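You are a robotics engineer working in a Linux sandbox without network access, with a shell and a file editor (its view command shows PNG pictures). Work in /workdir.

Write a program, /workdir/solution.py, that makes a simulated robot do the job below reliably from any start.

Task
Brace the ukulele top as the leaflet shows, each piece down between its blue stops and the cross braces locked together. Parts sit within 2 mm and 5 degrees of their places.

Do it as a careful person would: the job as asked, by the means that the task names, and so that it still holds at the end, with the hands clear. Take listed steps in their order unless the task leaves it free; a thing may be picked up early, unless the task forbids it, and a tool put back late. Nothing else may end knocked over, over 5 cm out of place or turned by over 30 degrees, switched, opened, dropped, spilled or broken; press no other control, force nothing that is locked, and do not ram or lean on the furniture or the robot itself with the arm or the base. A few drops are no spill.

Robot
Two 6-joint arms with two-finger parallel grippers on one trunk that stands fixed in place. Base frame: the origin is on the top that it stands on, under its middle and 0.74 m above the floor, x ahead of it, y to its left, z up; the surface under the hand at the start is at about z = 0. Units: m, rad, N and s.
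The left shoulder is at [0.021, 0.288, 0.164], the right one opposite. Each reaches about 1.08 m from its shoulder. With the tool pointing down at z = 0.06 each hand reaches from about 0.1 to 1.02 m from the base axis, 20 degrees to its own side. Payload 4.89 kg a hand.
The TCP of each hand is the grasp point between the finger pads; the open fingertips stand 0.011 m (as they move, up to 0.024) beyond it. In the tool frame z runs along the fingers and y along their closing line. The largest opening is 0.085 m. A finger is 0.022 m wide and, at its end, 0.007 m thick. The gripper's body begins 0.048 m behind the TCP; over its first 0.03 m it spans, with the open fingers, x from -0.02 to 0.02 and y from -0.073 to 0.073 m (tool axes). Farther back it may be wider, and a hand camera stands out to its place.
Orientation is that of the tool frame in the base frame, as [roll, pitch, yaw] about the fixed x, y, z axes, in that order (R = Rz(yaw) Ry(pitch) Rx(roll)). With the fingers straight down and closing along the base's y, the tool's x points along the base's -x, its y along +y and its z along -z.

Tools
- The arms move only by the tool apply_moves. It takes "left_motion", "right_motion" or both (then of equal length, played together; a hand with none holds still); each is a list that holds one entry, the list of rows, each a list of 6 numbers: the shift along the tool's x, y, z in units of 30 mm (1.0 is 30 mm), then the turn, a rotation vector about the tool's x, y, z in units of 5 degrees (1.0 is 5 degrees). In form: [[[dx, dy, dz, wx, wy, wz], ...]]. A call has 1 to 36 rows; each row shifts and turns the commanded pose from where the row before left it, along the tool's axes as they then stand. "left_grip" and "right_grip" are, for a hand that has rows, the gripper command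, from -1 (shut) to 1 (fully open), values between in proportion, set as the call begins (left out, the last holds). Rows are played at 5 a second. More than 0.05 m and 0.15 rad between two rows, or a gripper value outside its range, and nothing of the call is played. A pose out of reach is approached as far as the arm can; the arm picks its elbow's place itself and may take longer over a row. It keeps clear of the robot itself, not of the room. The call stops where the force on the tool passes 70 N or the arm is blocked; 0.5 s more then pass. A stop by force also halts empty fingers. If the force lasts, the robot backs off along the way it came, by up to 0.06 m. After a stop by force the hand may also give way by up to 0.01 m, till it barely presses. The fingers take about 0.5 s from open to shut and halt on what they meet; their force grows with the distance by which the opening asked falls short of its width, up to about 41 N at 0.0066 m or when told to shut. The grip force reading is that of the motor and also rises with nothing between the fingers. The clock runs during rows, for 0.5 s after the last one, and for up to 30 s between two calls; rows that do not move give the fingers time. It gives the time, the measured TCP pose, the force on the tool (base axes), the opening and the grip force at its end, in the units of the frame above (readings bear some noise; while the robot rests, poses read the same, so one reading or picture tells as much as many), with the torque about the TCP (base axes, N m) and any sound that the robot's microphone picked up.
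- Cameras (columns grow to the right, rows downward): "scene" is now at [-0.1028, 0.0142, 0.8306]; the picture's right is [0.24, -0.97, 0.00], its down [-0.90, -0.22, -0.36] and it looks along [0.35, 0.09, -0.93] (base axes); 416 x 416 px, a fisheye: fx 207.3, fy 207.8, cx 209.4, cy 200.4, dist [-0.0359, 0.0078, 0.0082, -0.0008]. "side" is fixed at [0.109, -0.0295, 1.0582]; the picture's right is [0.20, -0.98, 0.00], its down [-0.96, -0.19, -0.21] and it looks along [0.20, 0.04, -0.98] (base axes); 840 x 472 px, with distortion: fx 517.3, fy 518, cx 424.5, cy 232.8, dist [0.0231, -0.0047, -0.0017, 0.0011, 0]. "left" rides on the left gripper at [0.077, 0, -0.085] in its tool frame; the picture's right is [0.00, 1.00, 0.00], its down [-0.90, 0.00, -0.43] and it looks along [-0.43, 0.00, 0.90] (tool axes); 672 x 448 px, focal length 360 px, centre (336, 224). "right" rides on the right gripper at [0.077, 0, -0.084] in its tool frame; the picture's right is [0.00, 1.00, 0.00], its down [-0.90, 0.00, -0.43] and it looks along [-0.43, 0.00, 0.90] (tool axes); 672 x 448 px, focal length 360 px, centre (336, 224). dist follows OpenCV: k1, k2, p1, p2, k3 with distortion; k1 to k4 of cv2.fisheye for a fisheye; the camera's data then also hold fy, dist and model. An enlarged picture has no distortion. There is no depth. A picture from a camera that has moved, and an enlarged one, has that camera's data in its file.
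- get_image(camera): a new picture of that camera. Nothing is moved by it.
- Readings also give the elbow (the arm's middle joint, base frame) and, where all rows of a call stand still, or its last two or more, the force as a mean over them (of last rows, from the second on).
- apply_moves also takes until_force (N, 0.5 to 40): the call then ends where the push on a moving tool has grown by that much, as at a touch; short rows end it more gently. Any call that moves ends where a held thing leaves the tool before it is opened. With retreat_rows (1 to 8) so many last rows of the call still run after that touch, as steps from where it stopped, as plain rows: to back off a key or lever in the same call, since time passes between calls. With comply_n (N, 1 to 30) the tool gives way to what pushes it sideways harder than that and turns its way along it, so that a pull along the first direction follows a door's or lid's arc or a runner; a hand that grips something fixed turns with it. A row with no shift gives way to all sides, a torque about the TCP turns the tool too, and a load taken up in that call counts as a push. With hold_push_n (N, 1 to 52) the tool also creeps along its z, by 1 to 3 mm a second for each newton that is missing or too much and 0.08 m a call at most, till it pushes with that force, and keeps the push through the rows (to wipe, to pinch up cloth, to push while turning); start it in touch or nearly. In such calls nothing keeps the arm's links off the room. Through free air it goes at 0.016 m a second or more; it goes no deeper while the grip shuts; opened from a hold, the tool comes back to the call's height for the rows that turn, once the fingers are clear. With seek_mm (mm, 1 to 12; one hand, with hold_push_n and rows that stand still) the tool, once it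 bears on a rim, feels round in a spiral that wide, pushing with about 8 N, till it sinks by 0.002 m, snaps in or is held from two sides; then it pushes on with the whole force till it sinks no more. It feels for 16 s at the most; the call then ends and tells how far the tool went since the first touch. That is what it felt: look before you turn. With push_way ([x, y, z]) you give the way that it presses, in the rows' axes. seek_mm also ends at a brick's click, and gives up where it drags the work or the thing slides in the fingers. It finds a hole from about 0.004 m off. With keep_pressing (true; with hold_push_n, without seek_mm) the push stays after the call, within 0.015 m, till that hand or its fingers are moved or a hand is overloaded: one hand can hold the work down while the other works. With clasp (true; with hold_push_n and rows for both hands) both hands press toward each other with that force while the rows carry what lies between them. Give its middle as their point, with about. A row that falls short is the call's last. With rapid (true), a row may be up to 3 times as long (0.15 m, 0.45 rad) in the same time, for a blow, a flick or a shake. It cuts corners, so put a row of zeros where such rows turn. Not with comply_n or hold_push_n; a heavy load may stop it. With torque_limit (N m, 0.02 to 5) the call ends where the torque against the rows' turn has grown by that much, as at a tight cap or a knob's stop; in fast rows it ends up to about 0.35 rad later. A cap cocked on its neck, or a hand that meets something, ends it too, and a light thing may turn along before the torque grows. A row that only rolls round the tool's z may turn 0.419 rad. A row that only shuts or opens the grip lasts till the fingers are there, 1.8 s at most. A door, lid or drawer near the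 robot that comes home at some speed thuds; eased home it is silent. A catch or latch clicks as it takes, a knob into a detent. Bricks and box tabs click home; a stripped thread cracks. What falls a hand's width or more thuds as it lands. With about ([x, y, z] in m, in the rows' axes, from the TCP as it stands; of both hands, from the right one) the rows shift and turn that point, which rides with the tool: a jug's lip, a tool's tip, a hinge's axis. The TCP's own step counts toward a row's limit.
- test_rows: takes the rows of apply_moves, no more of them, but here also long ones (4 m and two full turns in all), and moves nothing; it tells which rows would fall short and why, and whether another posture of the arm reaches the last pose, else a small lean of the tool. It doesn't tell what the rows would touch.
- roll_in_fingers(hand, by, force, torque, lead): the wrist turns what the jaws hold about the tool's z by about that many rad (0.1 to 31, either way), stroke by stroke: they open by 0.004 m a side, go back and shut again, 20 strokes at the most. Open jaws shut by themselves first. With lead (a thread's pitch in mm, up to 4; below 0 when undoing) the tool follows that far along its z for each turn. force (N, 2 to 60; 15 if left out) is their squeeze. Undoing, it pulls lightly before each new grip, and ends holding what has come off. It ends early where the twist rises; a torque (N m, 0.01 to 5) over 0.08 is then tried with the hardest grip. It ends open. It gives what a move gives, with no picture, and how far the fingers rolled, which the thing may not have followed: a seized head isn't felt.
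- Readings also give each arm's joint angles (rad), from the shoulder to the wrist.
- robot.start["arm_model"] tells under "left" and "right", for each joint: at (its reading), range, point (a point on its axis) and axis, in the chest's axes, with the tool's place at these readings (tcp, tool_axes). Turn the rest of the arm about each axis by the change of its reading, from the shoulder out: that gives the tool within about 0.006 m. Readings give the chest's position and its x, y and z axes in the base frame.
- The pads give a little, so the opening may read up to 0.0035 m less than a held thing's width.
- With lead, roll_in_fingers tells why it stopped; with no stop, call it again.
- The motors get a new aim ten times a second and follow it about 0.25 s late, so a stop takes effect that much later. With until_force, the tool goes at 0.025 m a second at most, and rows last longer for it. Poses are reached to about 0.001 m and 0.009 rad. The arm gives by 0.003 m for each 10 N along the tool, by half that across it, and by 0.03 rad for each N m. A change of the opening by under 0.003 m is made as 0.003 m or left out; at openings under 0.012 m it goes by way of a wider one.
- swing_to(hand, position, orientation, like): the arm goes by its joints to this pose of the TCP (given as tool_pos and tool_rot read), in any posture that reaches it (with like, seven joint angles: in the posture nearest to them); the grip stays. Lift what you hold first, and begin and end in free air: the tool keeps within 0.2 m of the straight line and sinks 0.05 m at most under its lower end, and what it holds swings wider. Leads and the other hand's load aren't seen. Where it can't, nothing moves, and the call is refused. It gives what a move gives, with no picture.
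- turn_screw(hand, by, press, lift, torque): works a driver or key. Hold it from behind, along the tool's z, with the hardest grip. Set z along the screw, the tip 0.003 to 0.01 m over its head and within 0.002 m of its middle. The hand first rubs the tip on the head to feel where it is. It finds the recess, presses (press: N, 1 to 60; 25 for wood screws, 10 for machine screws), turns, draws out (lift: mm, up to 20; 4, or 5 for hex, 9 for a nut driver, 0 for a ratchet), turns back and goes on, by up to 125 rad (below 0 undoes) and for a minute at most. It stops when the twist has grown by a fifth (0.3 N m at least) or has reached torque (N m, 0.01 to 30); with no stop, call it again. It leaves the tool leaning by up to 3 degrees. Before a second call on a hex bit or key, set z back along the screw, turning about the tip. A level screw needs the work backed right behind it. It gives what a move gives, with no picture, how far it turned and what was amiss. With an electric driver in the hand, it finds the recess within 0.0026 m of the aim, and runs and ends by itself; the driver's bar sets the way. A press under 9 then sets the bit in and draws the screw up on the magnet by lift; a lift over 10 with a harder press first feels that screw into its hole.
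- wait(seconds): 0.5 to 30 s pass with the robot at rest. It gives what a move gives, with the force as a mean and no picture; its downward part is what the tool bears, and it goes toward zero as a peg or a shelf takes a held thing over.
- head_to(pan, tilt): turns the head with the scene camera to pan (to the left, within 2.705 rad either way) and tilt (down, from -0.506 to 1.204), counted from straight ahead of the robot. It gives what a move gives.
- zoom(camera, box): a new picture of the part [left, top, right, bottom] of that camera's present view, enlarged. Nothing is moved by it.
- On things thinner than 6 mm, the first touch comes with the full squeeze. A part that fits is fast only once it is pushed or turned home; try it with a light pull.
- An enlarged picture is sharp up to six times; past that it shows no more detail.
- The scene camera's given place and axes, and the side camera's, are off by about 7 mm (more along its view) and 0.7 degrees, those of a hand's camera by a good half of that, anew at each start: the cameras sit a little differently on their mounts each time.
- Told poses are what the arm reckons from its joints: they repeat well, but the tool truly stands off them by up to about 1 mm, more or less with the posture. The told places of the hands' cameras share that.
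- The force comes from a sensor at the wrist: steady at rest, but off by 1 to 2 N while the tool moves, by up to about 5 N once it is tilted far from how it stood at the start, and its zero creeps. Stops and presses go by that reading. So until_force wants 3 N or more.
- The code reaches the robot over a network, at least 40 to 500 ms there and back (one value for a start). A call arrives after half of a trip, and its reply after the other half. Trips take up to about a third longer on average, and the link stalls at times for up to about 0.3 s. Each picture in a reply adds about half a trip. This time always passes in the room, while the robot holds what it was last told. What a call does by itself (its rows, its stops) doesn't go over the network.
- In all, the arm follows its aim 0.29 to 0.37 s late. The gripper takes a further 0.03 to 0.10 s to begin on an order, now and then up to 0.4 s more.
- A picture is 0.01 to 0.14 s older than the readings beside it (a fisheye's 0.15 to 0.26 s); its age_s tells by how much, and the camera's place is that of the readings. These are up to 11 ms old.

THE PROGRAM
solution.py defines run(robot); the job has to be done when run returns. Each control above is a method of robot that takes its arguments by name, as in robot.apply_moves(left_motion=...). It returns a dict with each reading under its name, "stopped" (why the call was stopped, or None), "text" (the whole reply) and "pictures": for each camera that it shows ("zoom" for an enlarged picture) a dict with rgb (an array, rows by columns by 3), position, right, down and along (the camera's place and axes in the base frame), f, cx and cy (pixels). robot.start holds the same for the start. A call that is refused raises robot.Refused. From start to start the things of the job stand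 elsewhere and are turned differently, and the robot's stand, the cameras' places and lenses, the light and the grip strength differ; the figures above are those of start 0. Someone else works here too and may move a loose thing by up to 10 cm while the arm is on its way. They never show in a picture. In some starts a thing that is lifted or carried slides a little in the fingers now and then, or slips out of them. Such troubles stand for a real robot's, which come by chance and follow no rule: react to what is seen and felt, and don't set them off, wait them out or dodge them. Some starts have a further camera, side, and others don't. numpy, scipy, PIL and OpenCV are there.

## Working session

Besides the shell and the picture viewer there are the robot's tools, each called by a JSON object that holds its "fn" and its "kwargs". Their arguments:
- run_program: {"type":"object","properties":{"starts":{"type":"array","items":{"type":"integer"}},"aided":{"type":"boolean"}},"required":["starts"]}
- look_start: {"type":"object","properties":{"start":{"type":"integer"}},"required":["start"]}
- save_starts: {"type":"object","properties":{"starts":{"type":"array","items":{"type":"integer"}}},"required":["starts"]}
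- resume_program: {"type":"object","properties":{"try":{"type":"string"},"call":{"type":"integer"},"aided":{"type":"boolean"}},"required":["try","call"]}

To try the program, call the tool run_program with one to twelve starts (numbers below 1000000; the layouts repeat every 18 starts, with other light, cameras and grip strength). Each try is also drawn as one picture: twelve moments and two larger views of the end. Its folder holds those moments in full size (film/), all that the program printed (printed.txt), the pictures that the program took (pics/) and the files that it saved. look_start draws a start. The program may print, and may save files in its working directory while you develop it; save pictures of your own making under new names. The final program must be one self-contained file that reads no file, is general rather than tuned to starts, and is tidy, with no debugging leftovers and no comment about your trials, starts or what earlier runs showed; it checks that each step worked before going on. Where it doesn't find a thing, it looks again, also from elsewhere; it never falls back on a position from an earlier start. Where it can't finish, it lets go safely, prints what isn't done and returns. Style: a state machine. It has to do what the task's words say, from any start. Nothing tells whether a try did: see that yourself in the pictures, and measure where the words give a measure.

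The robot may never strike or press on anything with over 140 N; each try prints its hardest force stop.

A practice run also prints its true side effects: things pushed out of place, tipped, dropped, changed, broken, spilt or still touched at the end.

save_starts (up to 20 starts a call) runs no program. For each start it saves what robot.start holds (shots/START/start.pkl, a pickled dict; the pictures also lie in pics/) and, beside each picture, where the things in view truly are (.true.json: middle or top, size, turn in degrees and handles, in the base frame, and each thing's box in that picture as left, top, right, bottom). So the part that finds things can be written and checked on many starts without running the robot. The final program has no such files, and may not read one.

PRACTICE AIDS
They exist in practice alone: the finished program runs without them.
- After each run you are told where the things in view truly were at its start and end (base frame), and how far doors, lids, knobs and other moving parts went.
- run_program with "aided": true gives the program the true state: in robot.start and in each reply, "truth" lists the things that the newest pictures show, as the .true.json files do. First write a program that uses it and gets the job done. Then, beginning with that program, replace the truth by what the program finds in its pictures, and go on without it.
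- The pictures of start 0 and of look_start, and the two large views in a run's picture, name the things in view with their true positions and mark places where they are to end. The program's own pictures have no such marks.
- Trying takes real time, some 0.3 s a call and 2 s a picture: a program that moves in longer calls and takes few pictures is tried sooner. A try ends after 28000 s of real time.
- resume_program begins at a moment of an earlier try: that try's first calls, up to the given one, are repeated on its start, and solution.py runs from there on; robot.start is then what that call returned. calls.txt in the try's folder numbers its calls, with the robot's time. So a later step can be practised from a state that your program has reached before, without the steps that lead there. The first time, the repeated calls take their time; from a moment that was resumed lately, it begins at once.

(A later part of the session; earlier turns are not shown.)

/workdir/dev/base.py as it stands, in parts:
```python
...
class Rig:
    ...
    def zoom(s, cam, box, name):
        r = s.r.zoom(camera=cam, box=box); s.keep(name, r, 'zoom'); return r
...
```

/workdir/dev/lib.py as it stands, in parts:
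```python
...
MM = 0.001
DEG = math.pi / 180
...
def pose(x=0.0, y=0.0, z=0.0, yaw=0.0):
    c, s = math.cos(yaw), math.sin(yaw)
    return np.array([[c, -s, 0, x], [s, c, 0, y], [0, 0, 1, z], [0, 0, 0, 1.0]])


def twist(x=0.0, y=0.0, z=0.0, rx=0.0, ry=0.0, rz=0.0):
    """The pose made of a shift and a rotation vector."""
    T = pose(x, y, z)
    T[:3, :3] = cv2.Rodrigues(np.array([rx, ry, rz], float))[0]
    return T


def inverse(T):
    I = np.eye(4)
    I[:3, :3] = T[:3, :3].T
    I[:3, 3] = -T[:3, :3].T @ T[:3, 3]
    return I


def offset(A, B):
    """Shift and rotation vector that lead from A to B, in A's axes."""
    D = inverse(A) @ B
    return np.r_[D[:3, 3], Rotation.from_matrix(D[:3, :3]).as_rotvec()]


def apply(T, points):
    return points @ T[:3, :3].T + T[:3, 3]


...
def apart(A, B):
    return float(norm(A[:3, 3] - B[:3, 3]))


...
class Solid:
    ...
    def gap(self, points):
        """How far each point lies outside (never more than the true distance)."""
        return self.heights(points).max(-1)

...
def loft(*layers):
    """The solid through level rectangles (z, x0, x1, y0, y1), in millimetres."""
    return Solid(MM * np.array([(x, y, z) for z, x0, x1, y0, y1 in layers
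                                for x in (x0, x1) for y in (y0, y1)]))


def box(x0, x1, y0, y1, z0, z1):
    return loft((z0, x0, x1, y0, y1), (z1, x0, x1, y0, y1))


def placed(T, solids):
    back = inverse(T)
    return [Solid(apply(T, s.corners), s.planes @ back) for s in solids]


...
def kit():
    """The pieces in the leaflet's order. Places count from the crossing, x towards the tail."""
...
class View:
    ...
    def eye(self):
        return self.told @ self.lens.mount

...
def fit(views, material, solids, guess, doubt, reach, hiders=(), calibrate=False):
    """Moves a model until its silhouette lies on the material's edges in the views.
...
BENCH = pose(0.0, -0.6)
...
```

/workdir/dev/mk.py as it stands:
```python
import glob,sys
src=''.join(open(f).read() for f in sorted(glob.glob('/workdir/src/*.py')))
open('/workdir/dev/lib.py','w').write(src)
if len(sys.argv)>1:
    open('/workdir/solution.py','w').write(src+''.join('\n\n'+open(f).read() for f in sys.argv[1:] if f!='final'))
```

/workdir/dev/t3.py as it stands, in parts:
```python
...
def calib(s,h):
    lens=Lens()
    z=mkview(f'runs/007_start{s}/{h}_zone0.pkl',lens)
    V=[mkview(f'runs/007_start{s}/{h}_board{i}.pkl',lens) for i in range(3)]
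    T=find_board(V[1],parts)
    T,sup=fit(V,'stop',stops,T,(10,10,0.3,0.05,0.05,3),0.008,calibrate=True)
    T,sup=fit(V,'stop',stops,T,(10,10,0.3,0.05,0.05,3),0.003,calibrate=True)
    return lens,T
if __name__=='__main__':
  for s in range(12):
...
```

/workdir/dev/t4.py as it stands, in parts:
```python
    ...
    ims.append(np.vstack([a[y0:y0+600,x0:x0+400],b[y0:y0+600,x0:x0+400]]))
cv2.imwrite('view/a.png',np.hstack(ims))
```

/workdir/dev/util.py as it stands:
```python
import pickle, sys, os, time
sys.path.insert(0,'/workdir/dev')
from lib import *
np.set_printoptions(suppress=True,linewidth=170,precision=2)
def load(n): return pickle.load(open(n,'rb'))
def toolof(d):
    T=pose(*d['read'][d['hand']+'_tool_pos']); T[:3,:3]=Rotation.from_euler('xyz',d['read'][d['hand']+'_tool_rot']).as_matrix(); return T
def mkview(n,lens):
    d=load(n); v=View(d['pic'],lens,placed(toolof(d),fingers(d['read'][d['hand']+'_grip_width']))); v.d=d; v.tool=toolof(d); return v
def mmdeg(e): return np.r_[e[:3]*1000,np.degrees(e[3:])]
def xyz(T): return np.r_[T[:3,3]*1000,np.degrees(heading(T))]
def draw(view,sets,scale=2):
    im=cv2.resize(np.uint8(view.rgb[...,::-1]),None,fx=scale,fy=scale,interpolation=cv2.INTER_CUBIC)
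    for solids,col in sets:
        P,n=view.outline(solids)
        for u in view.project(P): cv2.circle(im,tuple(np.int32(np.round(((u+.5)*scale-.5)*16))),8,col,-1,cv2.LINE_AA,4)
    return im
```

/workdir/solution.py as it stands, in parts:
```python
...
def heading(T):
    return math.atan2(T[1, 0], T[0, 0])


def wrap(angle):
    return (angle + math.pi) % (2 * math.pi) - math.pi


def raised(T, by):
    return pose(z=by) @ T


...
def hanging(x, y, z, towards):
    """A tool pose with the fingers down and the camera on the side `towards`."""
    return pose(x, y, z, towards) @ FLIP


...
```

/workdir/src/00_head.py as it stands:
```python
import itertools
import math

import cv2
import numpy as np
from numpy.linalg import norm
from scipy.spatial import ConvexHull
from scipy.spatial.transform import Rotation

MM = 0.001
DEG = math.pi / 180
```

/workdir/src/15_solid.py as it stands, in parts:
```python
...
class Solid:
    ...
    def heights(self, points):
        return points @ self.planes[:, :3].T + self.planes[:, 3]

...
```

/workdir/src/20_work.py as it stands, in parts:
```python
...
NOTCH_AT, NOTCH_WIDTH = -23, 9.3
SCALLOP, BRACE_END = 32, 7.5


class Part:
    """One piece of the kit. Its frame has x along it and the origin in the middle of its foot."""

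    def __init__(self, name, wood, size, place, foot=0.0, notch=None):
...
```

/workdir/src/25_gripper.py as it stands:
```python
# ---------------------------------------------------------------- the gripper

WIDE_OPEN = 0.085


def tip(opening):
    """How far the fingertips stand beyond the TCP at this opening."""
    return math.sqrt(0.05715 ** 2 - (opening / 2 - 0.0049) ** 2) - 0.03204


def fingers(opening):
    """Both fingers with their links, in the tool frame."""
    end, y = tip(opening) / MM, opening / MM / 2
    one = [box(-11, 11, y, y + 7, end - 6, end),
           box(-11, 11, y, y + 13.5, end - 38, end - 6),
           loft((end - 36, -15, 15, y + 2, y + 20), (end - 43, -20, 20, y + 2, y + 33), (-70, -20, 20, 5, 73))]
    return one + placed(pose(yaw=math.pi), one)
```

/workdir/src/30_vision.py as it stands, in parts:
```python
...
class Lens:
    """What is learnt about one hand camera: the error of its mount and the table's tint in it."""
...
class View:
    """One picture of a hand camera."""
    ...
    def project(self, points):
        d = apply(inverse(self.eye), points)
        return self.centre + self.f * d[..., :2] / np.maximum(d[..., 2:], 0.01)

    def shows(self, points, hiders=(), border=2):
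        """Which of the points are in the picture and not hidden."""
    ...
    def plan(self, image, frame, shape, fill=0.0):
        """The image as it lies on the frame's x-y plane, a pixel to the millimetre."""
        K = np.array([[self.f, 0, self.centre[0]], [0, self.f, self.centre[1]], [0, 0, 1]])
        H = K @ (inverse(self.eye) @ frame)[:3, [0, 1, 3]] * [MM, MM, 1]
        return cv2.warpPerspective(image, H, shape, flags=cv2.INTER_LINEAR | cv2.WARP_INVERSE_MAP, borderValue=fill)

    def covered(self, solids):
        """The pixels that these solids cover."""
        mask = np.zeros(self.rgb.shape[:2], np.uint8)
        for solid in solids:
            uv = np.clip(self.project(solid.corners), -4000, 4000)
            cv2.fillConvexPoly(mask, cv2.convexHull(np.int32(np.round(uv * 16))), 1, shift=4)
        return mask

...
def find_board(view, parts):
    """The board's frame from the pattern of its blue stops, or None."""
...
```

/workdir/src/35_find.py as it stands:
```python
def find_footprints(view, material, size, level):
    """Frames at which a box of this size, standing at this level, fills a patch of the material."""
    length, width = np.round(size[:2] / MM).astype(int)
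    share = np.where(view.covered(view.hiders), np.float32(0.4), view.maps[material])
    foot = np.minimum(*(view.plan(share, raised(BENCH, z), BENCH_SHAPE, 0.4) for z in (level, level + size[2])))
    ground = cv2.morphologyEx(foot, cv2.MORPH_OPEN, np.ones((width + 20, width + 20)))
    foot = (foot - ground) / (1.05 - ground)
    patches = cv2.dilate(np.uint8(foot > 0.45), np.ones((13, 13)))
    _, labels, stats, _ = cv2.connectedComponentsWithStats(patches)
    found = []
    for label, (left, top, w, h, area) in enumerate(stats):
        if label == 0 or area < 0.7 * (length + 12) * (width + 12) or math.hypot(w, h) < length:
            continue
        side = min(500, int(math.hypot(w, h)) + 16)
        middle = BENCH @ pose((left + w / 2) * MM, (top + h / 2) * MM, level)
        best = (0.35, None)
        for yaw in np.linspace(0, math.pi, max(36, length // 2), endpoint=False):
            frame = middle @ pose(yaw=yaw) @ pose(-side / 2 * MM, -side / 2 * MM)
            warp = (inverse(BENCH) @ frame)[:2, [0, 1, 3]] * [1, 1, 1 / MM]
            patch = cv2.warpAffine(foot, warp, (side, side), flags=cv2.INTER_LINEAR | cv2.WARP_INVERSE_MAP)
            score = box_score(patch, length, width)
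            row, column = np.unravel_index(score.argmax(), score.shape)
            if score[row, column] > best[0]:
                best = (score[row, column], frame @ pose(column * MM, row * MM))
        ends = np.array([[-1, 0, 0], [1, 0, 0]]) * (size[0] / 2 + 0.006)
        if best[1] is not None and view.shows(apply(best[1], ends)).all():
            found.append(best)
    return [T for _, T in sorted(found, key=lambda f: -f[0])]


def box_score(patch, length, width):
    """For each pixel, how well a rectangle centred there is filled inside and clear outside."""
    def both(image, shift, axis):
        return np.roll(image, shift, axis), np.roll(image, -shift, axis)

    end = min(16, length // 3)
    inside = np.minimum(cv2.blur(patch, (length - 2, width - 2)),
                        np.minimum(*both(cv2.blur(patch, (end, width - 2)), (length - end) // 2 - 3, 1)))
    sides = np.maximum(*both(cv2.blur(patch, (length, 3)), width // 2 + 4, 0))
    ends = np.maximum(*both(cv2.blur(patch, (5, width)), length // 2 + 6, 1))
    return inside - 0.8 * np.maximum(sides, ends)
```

```bash
cd /workdir && cat > dev/lay.py <<'E'
from util import *
import json,glob
def things(s):
    out={}
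    for f in glob.glob(f'shots/{s}/pics/*.true.json')+glob.glob(f'shots/{s+18}/pics/*.true.json'):
        for t in json.load(open(f))['things']: out[(t['name'],tuple(np.round(t['centre'],2)))]=t
    for f in glob.glob(f'runs/007_start{s}/*.pkl'):
        for t in load(f)['truth']: out[(t['name'],tuple(np.round(t['centre'],2)))]=t
    return list(out.values())
def solid(t):
    l,w,h=np.array(t['size'])*500
    return placed(pose(*t['centre'],t['yaw']*DEG),[box(-l,l,-w,w,-h,h)])[0]
names=[p.name for p in kit()]
if __name__=='__main__':
  ims=[]
  for s in range(18):
    th=things(s); im=np.full((400,560,3),255,np.uint8)
    f=lambda P:np.int32(np.c_[280-P[:,1]*350,330-P[:,0]*350])
    for t in th:
        S=solid(t); part=t['name'].replace('ukulele ','') in names
        col=(0,0,220) if part else (200,0,0) if t['size'][2]>0.05 else (120,120,120)
        cv2.polylines(im,[cv2.convexHull(f(S.corners))],True,col,1,cv2.LINE_AA)
    for y in (.42,-.42): cv2.circle(im,tuple(f(np.array([[.06,y]]))[0]),26,(0,0,0))
    cv2.putText(im,str(s),(270,380),0,.8,(0,0,0),2)
    ims.append(im[30:390,20:540])
    tall=[(round(solid(t).gap(np.array([*p['centre'][:2],0.02]))*1000),p['name'][-12:],t['name'],t['centre'][:2]) for p in th if p['name'].replace('ukulele ','') in names for t in th if t['size'][2]>0.02 and t['name'].replace('ukulele ','') not in names]
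    print(s,[x for x in sorted(tall) if x[0]<125])
  cv2.imwrite('view/a.png',cv2.resize(np.vstack([np.hstack(ims[i:i+3]) for i in range(0,18,3)]),None,fx=.85,fy=.85,interpolation=cv2.INTER_AREA))
E
python3 dev/lay.py
```

```text
0 [(61, 'le end block', 'leaflet', [0.582, 0.081]), (112, 'bridge plate', 'scrap tray', [0.203, 0.47]), (116, 'raight brace', 'leaflet', [0.582, 0.081])]
1 [(56, 'e neck block', 'leaflet', [0.684, 0.02]), (65, 'raight brace', 'leaflet', [0.684, 0.02]), (119, 'le end block', 'leaflet', [0.684, 0.02])]
2 [(53, 'le end block', 'leaflet', [0.601, 0.089]), (69, 'e neck block', 'scrap tray', [0.203, 0.57]), (109, 'raight brace', 'leaflet', [0.601, 0.089])]
3 [(77, 'raight brace', 'leaflet', [0.665, 0.026])]
4 [(80, 'le end block', 'leaflet', [0.672, 0.169])]
5 [(100, 'raight brace', 'leaflet', [0.667, 0.125])]
6 [(52, 'raight brace', 'leaflet', [0.686, 0.084]), (91, 'e neck block', 'leaflet', [0.686, 0.084])]
7 [(91, 'raight brace', 'leaflet', [0.66, 0.028]), (118, 'bridge plate', 'scrap tray', [0.253, 0.47])]
8 [(57, 'le end block', 'leaflet', [0.677, 0.091]), (64, 'raight brace', 'leaflet', [0.677, 0.091])]
9 [(86, 'raight brace', 'leaflet', [0.698, 0.108])]
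10 [(76, 'e neck block', 'scrap tray', [0.203, 0.57])]
11 [(71, 'raight brace', 'leaflet', [0.692, 0.07]), (76, 'e neck block', 'leaflet', [0.692, 0.07])]
12 [(88, 'le end block', 'leaflet', [0.663, 0.115])]
13 [(82, 'e neck block', 'leaflet', [0.661, 0.1])]
14 [(89, 'le end block', 'leaflet', [0.679, 0.161])]
15 [(97, 'raight brace', 'leaflet', [0.633, 0.01]), (118, 'le end block', 'leaflet', [0.633, 0.01])]
16 [(67, 'raight brace', 'leaflet', [0.666, 0.023]), (88, 'le end block', 'leaflet', [0.666, 0.023])]
17 []
```

View /workdir/view/a.png

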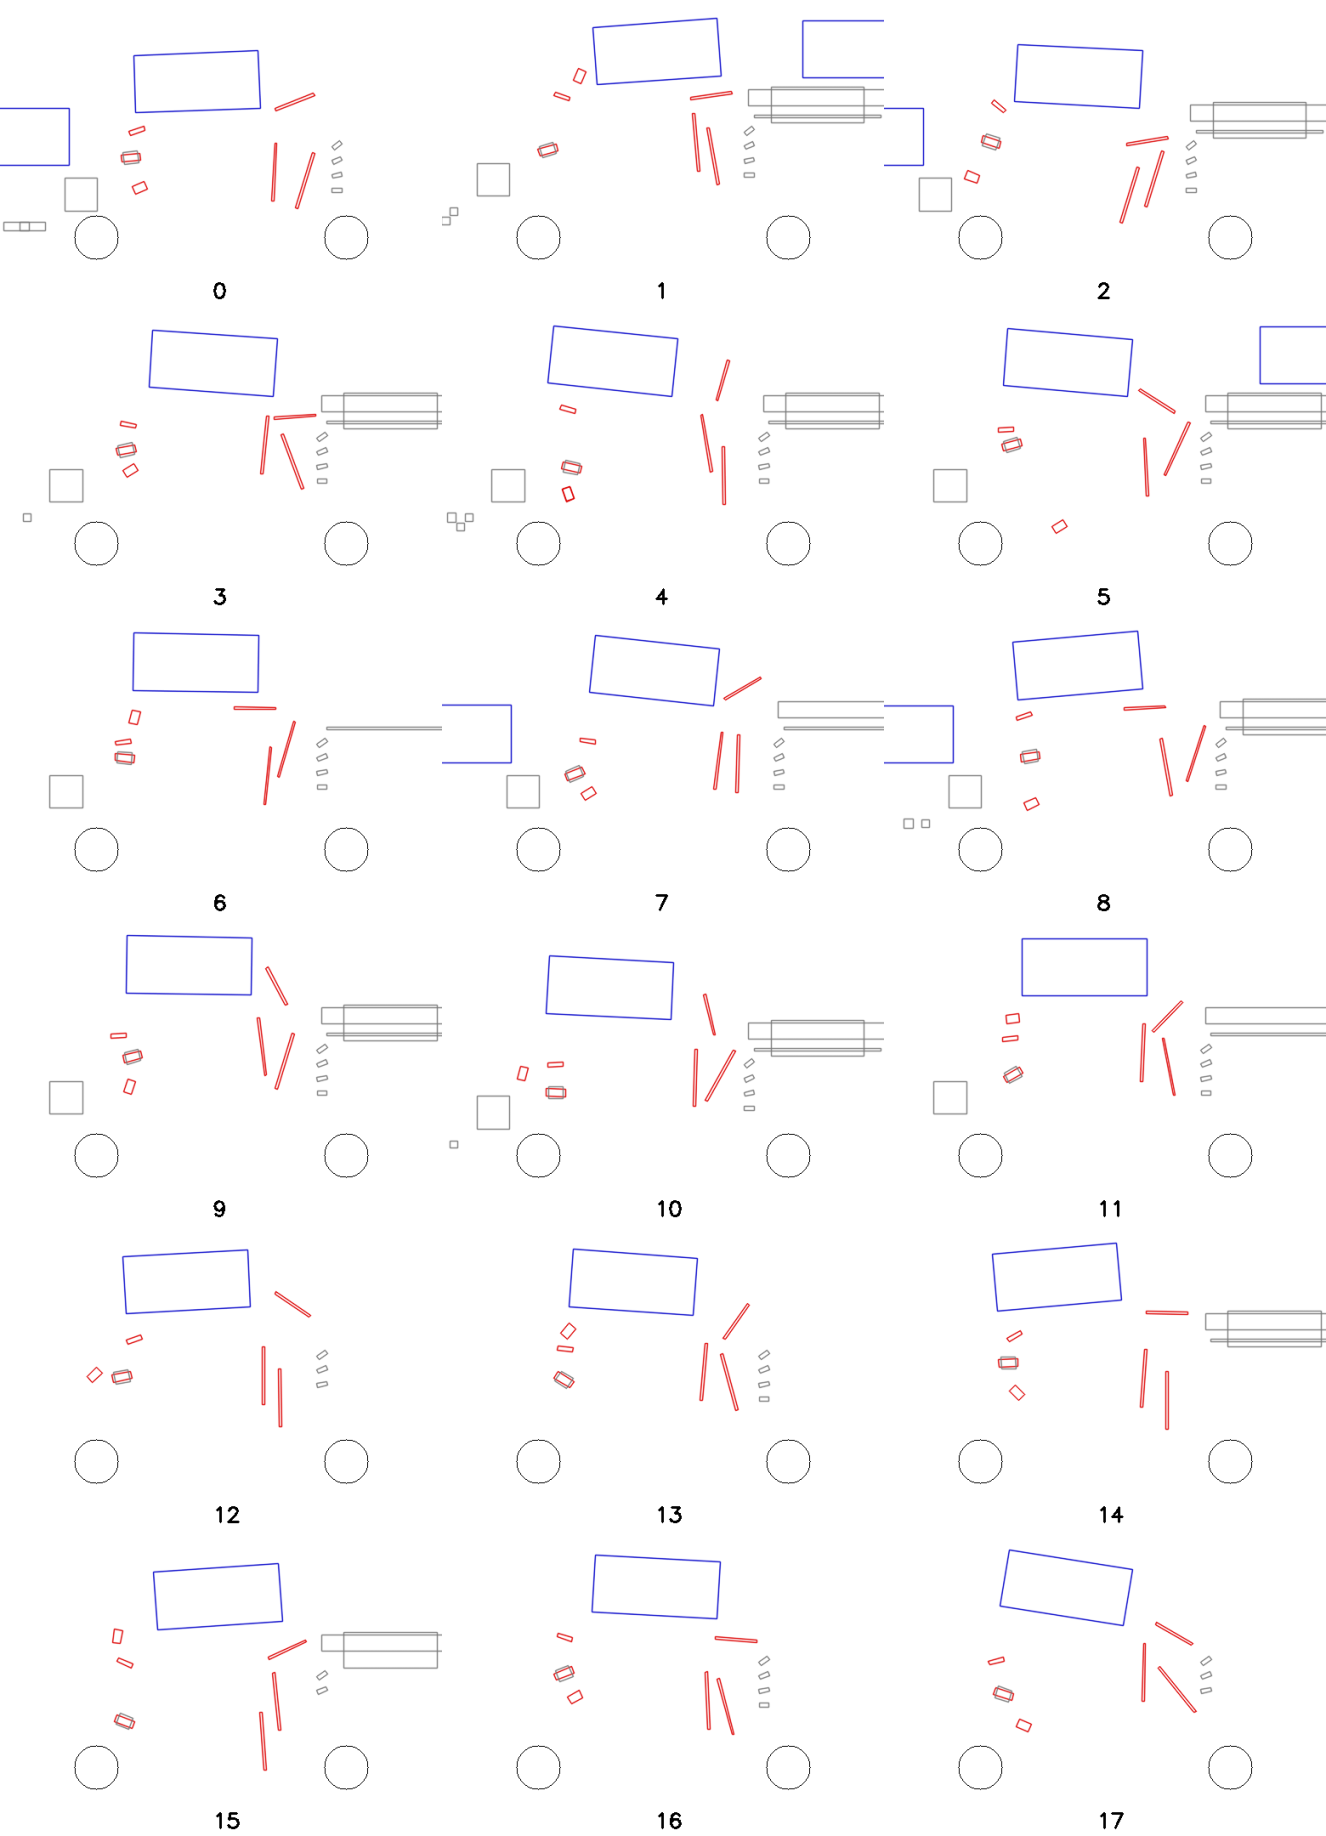

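```bash
cd /workdir && python3 - <<'E'
s=open('src/20_work.py').read()
s=s.replace('''SCALLOP, BRACE_END = 32, 7.5
''','''SCALLOP, BRACE_END = 32, 7.5

BOARD = box(-173, 167, -132, 132, -21, 0)
LEAFLET_WIDTH, LEAFLET_LEAN = 420, math.atan2(134, 265)
LEAFLET = loft((0, 0, 193, -210, 210), (265, 132, 136, -210, 210))
''')
open('src/20_work.py','w').write(s)
s=open('src/35_find.py').read()
a=s.index("        best = (0.35, None)"); b=s.index("def box_score")
s=s[:a]+'''        for yaw in np.linspace(0, math.pi, max(36, length // 2), endpoint=False):
            frame = middle @ pose(yaw=yaw) @ pose(-side / 2 * MM, -side / 2 * MM)
            warp = (inverse(BENCH) @ frame)[:2, [0, 1, 3]] * [1, 1, 1 / MM]
            patch = cv2.warpAffine(foot, warp, (side, side), flags=cv2.INTER_LINEAR | cv2.WARP_INVERSE_MAP)
            score = box_score(patch, length, width)
            peaks = (score > 0.3) & (score == cv2.dilate(score, np.ones((15, 15))))
            found += [(score[row, column], frame @ pose(column * MM, row * MM)) for row, column in np.argwhere(peaks)]
    ends = np.array([[-1, 0, 0], [1, 0, 0]]) * (size[0] / 2 + 0.006)
    frames = []
    for _, T in sorted(found, key=lambda f: -f[0]):
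        if view.shows(apply(T, ends)).all() and all(apart(T, other) > 0.012 for other in frames):
            frames.append(T)
    return frames[:6]


'''+s[b:]
s+='''def find_leaflet(view, board):
    """The frame at the middle of the standing leaflet's front edge, or None."""
    white = np.log(view.rgb.min(-1) + 6)
    white[view.covered(view.hiders + placed(board, [BOARD])) > 0] = np.nan

    def rise(image, axis):
        step = np.roll(image, -4, axis) - np.roll(image, 4, axis)
        return np.nan_to_num(np.clip(step / 0.15, -1, 1))

    best = (0.35, None)
    for yaw in np.arange(-30, 31) * DEG:
        frame = pose(*board[:2, 3], 0, yaw) @ pose(0.1, -0.5)
        score = cv2.blur(rise(view.plan(white, frame, (450, 1000), np.nan), 1), (5, LEAFLET_WIDTH))
        row, column = np.unravel_index(score.argmax(), score.shape)
        if score[row, column] > best[0]:
            best = (score[row, column], frame @ pose(column * MM, row * MM))
    if best[1] is None:
        return None
    face = best[1] @ twist(y=-0.4, ry=LEAFLET_LEAN - math.pi / 2)
    sides = rise(view.plan(white, face, (280, 800), np.nan), 0).mean(1)
    left = (sides[:-LEAFLET_WIDTH] - sides[LEAFLET_WIDTH:]).argmax()
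    return best[1] @ pose(y=(left + LEAFLET_WIDTH / 2) * MM - 0.4)


'''
open('src/35_find.py','w').write(s)
E
cat > dev/t5.py <<'E'
from t3 import *
from lay import things
for s in range(12):
    lens,B=calib(s,'left'); t0=time.time()
    t=min([t for t in things(s) if t['name']=='leaflet'],key=lambda t:abs(t['centre'][1]))
    Tt=pose(*t['centre'][:2],0,(t['yaw']+90)*DEG)@pose(-0.0965)
    out=[]
    for n in ('leaf','board1'):
        v=mkview(f'runs/007_start{s}/left_{n}.pkl',lens)
        T=find_leaflet(v,B); out.append(None if T is None else mmdeg(offset(Tt,T))[[0,1,5]])
    print(s,out,round(time.time()-t0,1))
E
python3 dev/mk.py && python3 dev/t5.py
```

```text
0 [array([ 4.71, -0.96,  0.  ]), array([  4.71, 112.04,   0.  ])] 0.6
1 [array([ 5.37, -2.28,  0.  ]), array([   4.37, -196.28,    0.  ])] 0.6
2 [array([ 3.64,  0.5 , -1.  ]), array([  3.81, 110.83,   0.  ])] 0.6
3 [array([ 6.33, -0.9 ,  0.  ]), array([  5.33, 112.1 ,   0.  ])] 0.6
4 [array([ 6.66,  2.05, -1.  ]), array([ 6.66,  2.05, -1.  ])] 0.6
5 [array([5.14, 0.27, 1.  ]), array([4.11, 2.25, 1.  ])] 0.6
6 [array([8.2 , 1.29, 0.  ]), array([  7.2 , 113.29,   0.  ])] 0.6
7 [array([6.41, 0.03, 0.  ]), array([  5.41, 112.03,   0.  ])] 0.6
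8 [array([ 6.16, -0.79, -1.  ]), array([   2.43, -214.75,   -1.  ])] 0.6
9 [array([ 5.2, -0.8,  1. ]), array([ 4.26, -3.81,  1.  ])] 0.6
10 [array([ 3.3, -1.1,  0. ]), array([2.3, 0.9, 0. ])] 0.6
11 [array([ 7.64, -1.15,  0.  ]), array([  6.64, 111.85,   0.  ])] 0.6
```

```bash
cd /workdir && python3 - <<'E'
s=open('src/20_work.py').read()
s=s.replace("LEAFLET = loft((0, 0, 193, -210, 210), (265, 132, 136, -210, 210))","LEAFLET = loft((0, -7, 190, -212, 212), (267, 126, 134, -212, 212))\nPLATE_REST = [box(16, 24, -20, 20, -9, 0), box(-24, -16, -20, 20, -9, 0)]")
open('src/20_work.py','w').write(s)
s=open('src/35_find.py').read()
s=s.replace('''    left = (sides[:-LEAFLET_WIDTH] - sides[LEAFLET_WIDTH:]).argmax()
    return best[1] @ pose(y=(left + LEAFLET_WIDTH / 2) * MM - 0.4)
''','''    score = np.minimum(sides[:-LEAFLET_WIDTH], -sides[LEAFLET_WIDTH:])
    return best[1] @ pose(y=(score.argmax() + LEAFLET_WIDTH / 2) * MM - 0.4) if score.max() > 0.25 else None
''')
s+='''def notch_seen(view, part, T):
    """How plainly the view shows a gap where this part, lying at T, has its notch."""
    gap = box(NOTCH_AT - 3, NOTCH_AT + 3, -4, 4, 0, 16)
    window = view.covered(placed(T, [gap])) & ~view.covered(placed(T, part.solids) + view.hiders)
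    window = cv2.erode(window, np.ones((3, 3))) > 0
    return 1 - float(np.quantile(view.maps[part.wood][window], 0.4)) if window.sum() > 20 else 0.0


'''
open('src/35_find.py','w').write(s)
s=open('src/15_solid.py').read()
s+='''def clearance(these, those):
    """A lower bound on the distance between two sets of solids; negative where they overlap."""
    return min((max(a.heights(b.corners).min(0).max(), b.heights(a.corners).min(0).max())
                for a in these for b in those), default=1.0)


'''
open('src/15_solid.py','w').write(s)
s=open('src/25_gripper.py').read()
s=s.replace("def fingers","@functools.lru_cache(None)\ndef fingers")
s=s.replace('WIDE_OPEN = 0.085\n','''WIDE_OPEN = 0.085
HAND = [box(-38, 38, -45, 45, -160, -48), box(38, 103, -35, 35, -120, -66),
        box(-63, -30, -30, 30, -115, -72), box(-55, 55, -55, 55, -300, -150)]
''')
open('src/25_gripper.py','w').write(s)
s=open('src/00_head.py').read()
s=s.replace("import itertools","import functools\nimport itertools")
open('src/00_head.py','w').write(s)
E
cat > src/40_arm.py <<'E'
# ---------------------------------------------------------------- moving

class Arm:
    """One arm with its gripper and camera. `aim` is the commanded pose, `tool` the measured one."""

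    def __init__(self, robot, name, side):
        self.robot, self.name, self.side = robot, name, side
        self.readings, self.lens = robot.start, Lens()
        model = robot.start["arm_model"][name]
        self.real = [i for i, axis in enumerate(model["axis"]) if norm(axis) > 0.5]
        self.zero = np.array(model["at"])[self.real]
        self.limits = np.array(model["range"])[self.real]
        self.pivots = np.array(model["point"])[self.real] + robot.start["chest position"]
        self.axes = np.array(model["axis"])[self.real]
        self.axes /= norm(self.axes, axis=1)[:, None]
        self.home = self.aim = self.tool

    def read(self, key):
        return np.array(self.readings[f"{self.name}_{key}"])

    @property
    def tool(self):
        T = pose(*self.read("tool_pos"))
        T[:3, :3] = Rotation.from_euler("xyz", self.read("tool_rot")).as_matrix()
        return T

    @property
    def joints(self):
        return self.read("joint angles")[self.real]

    @property
    def opening(self):
        return float(np.clip(self.read("grip_width"), 0, WIDE_OPEN).round(4))

    def forward(self, q):
        T, pivots, axes = np.eye(4), [], []
        for pivot, axis, angle in zip(self.pivots, self.axes, q - self.zero):
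            pivots.append(apply(T, pivot))
            axes.append(T[:3, :3] @ axis)
            step = twist(0, 0, 0, *(axis * angle))
            step[:3, 3] = pivot - step[:3, :3] @ pivot
            T = T @ step
        return T @ self.home, np.array(pivots), np.array(axes)

    def solve(self, goal):
        """The joint angles for this tool pose in the arm's usual posture, or None."""
        q = self.zero.copy()
        q[5] += wrap(heading(goal) - heading(self.home)) * self.forward(q)[2][5, 2]
        for _ in range(40):
            T, pivots, axes = self.forward(q)
            miss = offset(T, goal)
            if norm(miss) < 3e-4:
                q[5] = wrap(q[5])
                return q
            J = np.hstack([np.cross(axes, T[:3, 3] - pivots) @ T[:3, :3], axes @ T[:3, :3]]).T
            step = np.linalg.solve(J.T @ J + 1e-5 * np.eye(6), J.T @ miss)
            q = q + step * min(1, 0.3 / abs(step).max())
        return None

    def reaches(self, goal):
        q = self.solve(goal)
        return q is not None and bool(((q > self.limits[:, 0] + 0.03) & (q < self.limits[:, 1] - 0.03)).all())

    def line(self, start, goal, pace=0.04):
        """Eased poses along the straight line, turning the way round that the wrist allows."""
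        turn = wrap(heading(goal) - heading(start))
        a, b = self.solve(start), self.solve(goal)
        if a is not None and b is not None:
            by_joints = self.axes[0, 2] * (b[0] - a[0]) + self.forward(a)[2][5, 2] * (b[5] - a[5])
            turn = by_joints + wrap(turn - by_joints)
        lean = offset(pose(yaw=turn) @ start, goal)[3:]
        n = math.ceil(max(apart(start, goal) / pace, (abs(turn) + norm(lean)) / 0.13)) + 2
        steps = np.minimum(np.minimum(np.arange(n), np.arange(n)[::-1]) * 0.4 + 0.3, 1)
        path = []
        for t in np.cumsum(steps) / steps.sum():
            T = pose(yaw=turn * t) @ start @ twist(0, 0, 0, *(lean * t))
            T[:3, 3] = start[:3, 3] + t * (goal[:3, 3] - start[:3, 3])
            path.append(T)
        return path

    def play(self, path, opening=None, **options):
        """Sends the poses as rows. Tells why the arm stopped short, if it did."""
        if opening is not None:
            options[self.name + "_grip"] = float(np.clip(2 * opening / WIDE_OPEN - 1, -1, 1))
        for first in range(0, len(path), 36):
            rows = []
            for T in path[first:first + 36]:
                rows.append((offset(self.aim, T) / ([0.03] * 3 + [5 * DEG] * 3)).tolist())
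                self.aim = T
            self.readings = self.robot.apply_moves(**{self.name + "_motion": [rows]}, **options)
            if self.readings["stopped"]:
                self.aim = self.tool
                return self.readings["stopped"]
        return None

    def go(self, *goals, opening=None, pace=0.04):
        """Moves through the goals in free air."""
        path = [self.aim]
        for goal in goals:
            path += self.line(path[-1], goal, pace)
        stopped = self.play(path[1:] + [path[-1]] * 2, opening)
        if apart(self.aim, self.tool) > 0.0015:
            self.aim = self.tool
        return stopped

    def feel(self, goal, force, pace=0.005):
        """Moves slowly towards the goal. Tells whether something was touched on the way."""
        return self.play(self.line(self.aim, goal, pace), until_force=force) is not None

    def grip(self, opening):
        self.play([self.aim] * 3, opening)

    def look(self, around=None):
        """A new picture, enlarged to the given points if there are any."""
        hiders = placed(self.tool, fingers(self.opening))
        if around is None:
            picture = self.robot.get_image(camera=self.name)["pictures"][self.name]
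        else:
            picture = self.robot.zoom(camera=self.name, box=around)["pictures"]["zoom"]
        return View(picture, self.lens, hiders)


E
cat > dev/log.py <<'E'
import pickle as _pk, os as _os
np.set_printoptions(suppress=True, linewidth=200, precision=2)
_LOG = open('log.txt', 'w'); _N = [0]; _TRUTH = {}
def log(*a):
    print(*a, file=_LOG); _LOG.flush()
def mmdeg(e): return np.r_[e[:3]*1000, np.degrees(e[3:])]
def xyz(T): return np.r_[T[:3,3]*1000, np.degrees(heading(T))]
class _Spy:
    def __init__(s, robot): s.r = robot; s.calls = 0; s.arms = {}
    def __getattr__(s, k):
        v = getattr(s.r, k)
        if not callable(v) or k == 'Refused': return v
        def f(**kw):
            r = v(**kw); s.calls += 1
            if k in ('get_image', 'zoom'):
                _N[0] += 1; cam = kw['camera']; pic = list(r['pictures'].values())[0]
                if k == 'get_image': s.last = r
                _pk.dump({'pic': pic, 'truth': r.get('truth'), 'hand': cam, 'read': {a: b for a, b in s.last.items() if a not in ('pictures', 'truth')}}, open(f'v{_N[0]:03d}.pkl', 'wb'))
                ch = ''
                for t in r.get('truth') or []:
                    if 'brace' in t['name'] or 'block' in t['name'] or 'plate' in t['name']:
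                        key = (t['centre'], t['yaw'], t['tilt'])
                        if _TRUTH.get(t['name']) != key: ch += f" | {t['name'].replace('ukulele ','')[:5]}{'R' if 'rest' in t['name'] else ''} {key}"
                        _TRUTH[t['name']] = key
                log(f'  #{s.calls} pic v{_N[0]:03d} {cam}{ch}')
            else:
                s.last = r
                for h in ('left', 'right'):
                    if h + '_motion' in kw or k != 'apply_moves':
                        a = s.arms.get(h)
                        T = pose(*r[h + '_tool_pos']); T[:3, :3] = Rotation.from_euler('xyz', r[h + '_tool_rot']).as_matrix()
                        snd = [l for l in r['text'].split('\n') if any(w in l for w in ('sound', 'reach', 'thud', 'click', 'left the'))]
                        log(f"  #{s.calls} t{r['time_s']:.0f} {h[0]} {xyz(T)} e{mmdeg(offset(a.aim, T)) if a else ''} F{np.round(r[h+'_wrist_force'],1)} w{r[h+'_grip_width']*1000:.1f} g{r[h+'_grip_force']:.0f}", r['stopped'] or '', *snd)
            return r
        return f
E
cat > dev/proto.py <<'E'
def run(robot):
    robot = _Spy(robot)
    L, R = Arm(robot, 'left', 1), Arm(robot, 'right', -1)
    robot.arms = {'left': L, 'right': R}
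    parts = kit(); stops = [s for p in parts for s in p.stops]
    tr = {t['name'].replace('ukulele ', ''): t for t in robot.start['truth']}
    def high(a):
        T = a.aim.copy(); T[2, 3] = 0.36; return T
    def park(a): a.go(high(a), hanging(0.36, 0.4 * a.side, 0.36, math.pi))
    park(L); park(R)
    for a in (R, L):
        s = a.side
        a.go(hanging(0.36, 0.27 * s, 0.36, -s * math.pi / 2)); a.look()
        a.go(hanging(0.36, 0.05 - 0.03 * s, 0.36, -s * math.pi / 2)); V = [a.look()]
        B = find_board(V[0], parts)
        if s > 0:
            a.go(hanging(B[0,3]-0.03, B[1,3]+0.03, 0.34, math.pi) @ twist(ry=-0.5)); leaf = find_leaflet(a.look(), B)
        a.go(hanging(B[0,3], B[1,3], 0.3, s * math.pi / 2),hanging(B[0,3], B[1,3], 0.2, s * math.pi / 2)); V.append(a.look())
        a.go(hanging(B[0,3], B[1,3], 0.2, math.pi),hanging(B[0,3], B[1,3], 0.12, math.pi)); V.append(a.look())
        B, sup = fit(V[:2], 'stop', stops, B, (10, 10, 0.3, 0.05, 0.05, 3), 0.012, calibrate=True)
        B, sup = fit(V, 'stop', stops, B, (10, 10, 0.3, 0.05, 0.05, 3), 0.004, calibrate=True)
        log('board', xyz(B), sup, mmdeg(offset(np.eye(4), a.lens.mount)), [mmdeg(offset(B,fit([v],'stop',stops,B,(3,3,3,0,0,1),0.003)[0]))[[0,1,2,5]] for v in V])
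        a.board = B
        park(a)
    for p in parts:
        t = tr[p.name]; p.at = pose(*t['centre'][:2], p.foot, t['yaw'] * DEG)
    for p in parts:
        a = R if p.wood == 'spruce' else L
        park(L if a is R else R)
        log('=====', p.name)
        others = placed(a.board, [BOARD] + stops) + placed(leaf, [LEAFLET]) + [s for q in parts if q is not p for s in placed(q.at, q.solids)]
        depth = {'rosewood': 0.0038, 'spruce': p.size[2] - 0.003, 'mahogany': 0.022}[p.wood]
        best = None
        for turn in ((0,) if p.notch else (0, 2) if p.wood != 'mahogany' else (0, 1, 2, 3)):
            w = p.size[1 - turn % 2]
            G = hanging(0.018 if p.notch else 0, 0, p.size[2] - depth + tip(w), turn * math.pi / 2)
            for S in (0,) if p.notch else (0, math.pi):
                slot = p.place @ pose(yaw=S)
                A, Z = p.at @ G, a.board @ slot @ G
                if not (a.reaches(A) and a.reaches(Z)): continue
                c = min(clearance(placed(A, fingers(round(w + 0.012,4)) + HAND), others), clearance(placed(Z, fingers(round(w + 0.008,4)) + HAND), others[37:]), 0.012)
                sc = c - 0.001 * abs(wrap(heading(Z) - math.pi)) - 0.0005 * abs(wrap(heading(A) - math.pi)) - 0.002 * (turn % 2)
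                if best is None or sc > best[0]: best = (sc, c, G, slot, w)
        log('grasp', best and best[:2])
        if best is None or best[1] < 0: log('skip'); continue
        _, _, G, slot, w = best
        V = []
        if p.notch:
            for h in (math.pi / 2, -math.pi / 2):
                T = p.at @ pose(yaw=h) @ hanging(0.125 - 0.077, 0, 0.13, 0)
                if a.reaches(T) and clearance(placed(T, fingers(0.085) + HAND), others) > 0.01:
                    a.go(high(a), raised(T, 0.23), T, opening=0.085); v = a.look(); V.append(v)
                    p.at, sup = fit([v], p.wood, p.solids, p.at, (5, 5, 1, 0, 0, 5), 0.004)
                    u = v.project(p.at[:3, 3] + [0, 0, 0.008]); z = a.look([int(u[0] - 112), int(u[1] - 75), int(u[0] + 112), int(u[1] + 75)])
                    log('notch', sup, [[round(notch_seen(k, q, p.at @ pose(yaw=S)), 2) for q in parts[1:3] for S in (0, math.pi)] for k in (v, z)])
                    break
        A = p.at @ G
        T = A.copy(); T[2, 3] = 0.36
        a.go(high(a), T, raised(A, 0.09), opening=w + 0.012); v = a.look()
        at, sup = fit([v], p.wood, p.solids, p.at, (5, 5, 1, 0, 0, 5), 0.005)
        log('pre', mmdeg(offset(p.at, at)), sup)
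        if sup < 0.4: log('not there'); continue
        p.at = at; p.at[2, 3] = p.foot
        A = p.at @ G
        a.go(raised(A, depth + 0.02))
        if a.feel(A, 6): log('touched')
        a.grip(0)
        held = inverse(a.tool) @ p.at; held[1, 3] = 0
        held = inverse(G)
        Z = a.board @ slot @ G
        hover = 0.02 if p.notch == 'down' else 0.01
        up = 0.06 + 0.021 if p.wood != 'spruce' else 0.06
        T1 = A.copy(); T1[2, 3] = G[2, 3] + up; T2 = Z.copy(); T2[2, 3] = G[2, 3] + up
        a.go(T1, pace=0.02); a.look()
        a.go(T2, raised(Z, hover), pace=0.025)
        if a.opening < w - 0.004: log('LOST'); a.look(); a.go(high(a), opening=0.085); a.look(); continue
        done = [s for q in parts if q is not p for s in placed(q.at, q.solids)]
        for attempt in range(3):
            v = a.look()
            P, sp = fit([v], p.wood, p.solids, a.tool @ held, (5, 5, 1.5, 1, 3, 1.5), 0.008)
            B, sb = fit([v], 'stop', stops, a.board, (3, 3, 1.5, 0, 0, 0.7), 0.004, hiders=done + placed(P, p.solids))
            log('inhand', mmdeg(offset(a.tool @ held, P)), round(sp, 2), 'board', mmdeg(offset(a.board, B)), round(sb, 2), 'rel', mmdeg(offset(B @ slot, P)))
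            e = offset(B @ slot, P)
            fix = B @ slot @ inverse(pose(e[0], e[1], 0, e[5])) @ inverse(B @ slot)
            Z = fix @ a.tool; Z[2, 3] = (a.board @ slot @ G)[2, 3]
            Z = hanging(*Z[:3, 3], heading(Z))
            a.go(raised(Z, hover + 0.004), raised(Z, hover - 0.002), pace=0.004)
            hit = a.feel(raised(Z, -0.004), 8, 0.002)
            d = a.tool[2, 3] - Z[2, 3]
            log('seat', hit, mmdeg(offset(Z, a.tool)))
            if d < 0.0015: break
            a.look()
            a.go(raised(Z, hover), pace=0.004)
        a.grip(w + 0.008)
        p.at = B @ slot
        a.go(raised(Z, 0.07), pace=0.015); v = a.look()
        P, sp = fit([v], p.wood, p.solids, p.at, (5, 5, 3, 1, 3, 3), 0.005, hiders=placed(B, stops))
        B, sb = fit([v], 'stop', stops, a.board, (3, 3, 1.5, 0, 0, 0.7), 0.004, hiders=done + placed(P, p.solids))
        log('after', mmdeg(offset(B @ slot, P)), round(sp, 2), round(sb, 2))
        top = B @ slot @ pose(-0.023 if p.notch == 'down' else 0, 0, p.size[2] + tip(0)); top = hanging(*top[:3, 3], heading(Z))
        a.go(raised(top, 0.04), opening=0); a.go(raised(top, 0.008))
        hit = a.feel(raised(top, -0.006), 8, 0.002)
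        log('press', hit, mmdeg(offset(top, a.tool)))
        a.go(raised(top, 0.05))
    park(L)
    L.go(hanging(B[0,3], B[1,3], 0.3, math.pi), opening=0.085); L.look(); park(L)
E
python3 dev/mk.py dev/log.py dev/proto.py && python3 -c "import ast;ast.parse(open('solution.py').read())"
```

```text
(no output)
```

{"fn": "run_program", "kwargs": {"starts": [0], "aided": true}}

```text
start 0: the program ran to its end; ended at 361 s after 162 calls; force stops 0; side effects: none; picture: runs/008_start0/film.png
truly, at the start (base frame, m): lower cross brace middle [0.279, -0.179, 0.008], turned -3.0 degrees; upper cross brace middle [0.25, -0.283, 0.008], turned -17.0 degrees; straight brace middle [0.514, -0.248, 0.008], turned -68.0 degrees; bridge plate middle [0.327, 0.303, 0.012], turned -84.0 degrees; ukulele neck block middle [0.226, 0.274, 0.026], turned 115.0 degrees; ukulele end block middle [0.417, 0.282, 0.029], turned -70.0 degrees; leaflet middle [0.582, 0.081, 0.133], turned -88.0 degrees; bridge plate rest middle [0.327, 0.303, 0.005], turned -84.0 degrees; wing nut middle [0.368, -0.39, 0.009], turned -54.0 degrees; wing nut middle [0.318, -0.39, 0.009], turned -66.0 degrees
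truly, at the end (base frame, m): lower cross brace middle [0.334, 0.0, 0.029], turned -45.0 degrees; upper cross brace middle [0.302, 0.0, 0.029], turned -135.0 degrees; straight brace middle [0.324, 0.107, 0.031], turned -177.0 degrees; bridge plate middle [0.318, -0.058, 0.023], turned 0.0 degrees; ukulele neck block middle [0.265, 0.225, 0.026], turned 143.0 degrees; ukulele end block middle [0.318, -0.126, 0.05], turned -1.0 degrees; wing nut middle [0.368, -0.39, 0.009], turned -54.0 degrees; wing nut middle [0.318, -0.39, 0.009], turned -66.0 degrees; wing nut middle [0.268, -0.39, 0.009], turned -78.0 degrees; bridge plate rest middle [0.327, 0.303, 0.005], turned -84.0 degrees; scrap tray middle [0.203, 0.47, 0.015], turned -90.0 degrees; truss rod middle [0.415, -0.62, 0.017], turned -90.0 degrees; drilled fretboard middle [0.478, -0.62, 0.015], turned -90.0 degrees; leaflet middle [0.397, 0.72, 0.133], turned -90.0 degrees; fretboard rest middle [0.453, -0.62, 0.006], turned -90.0 degrees; crank thumb nut middle [0.096, 0.66, 0.106], turned -90.0 degrees
```

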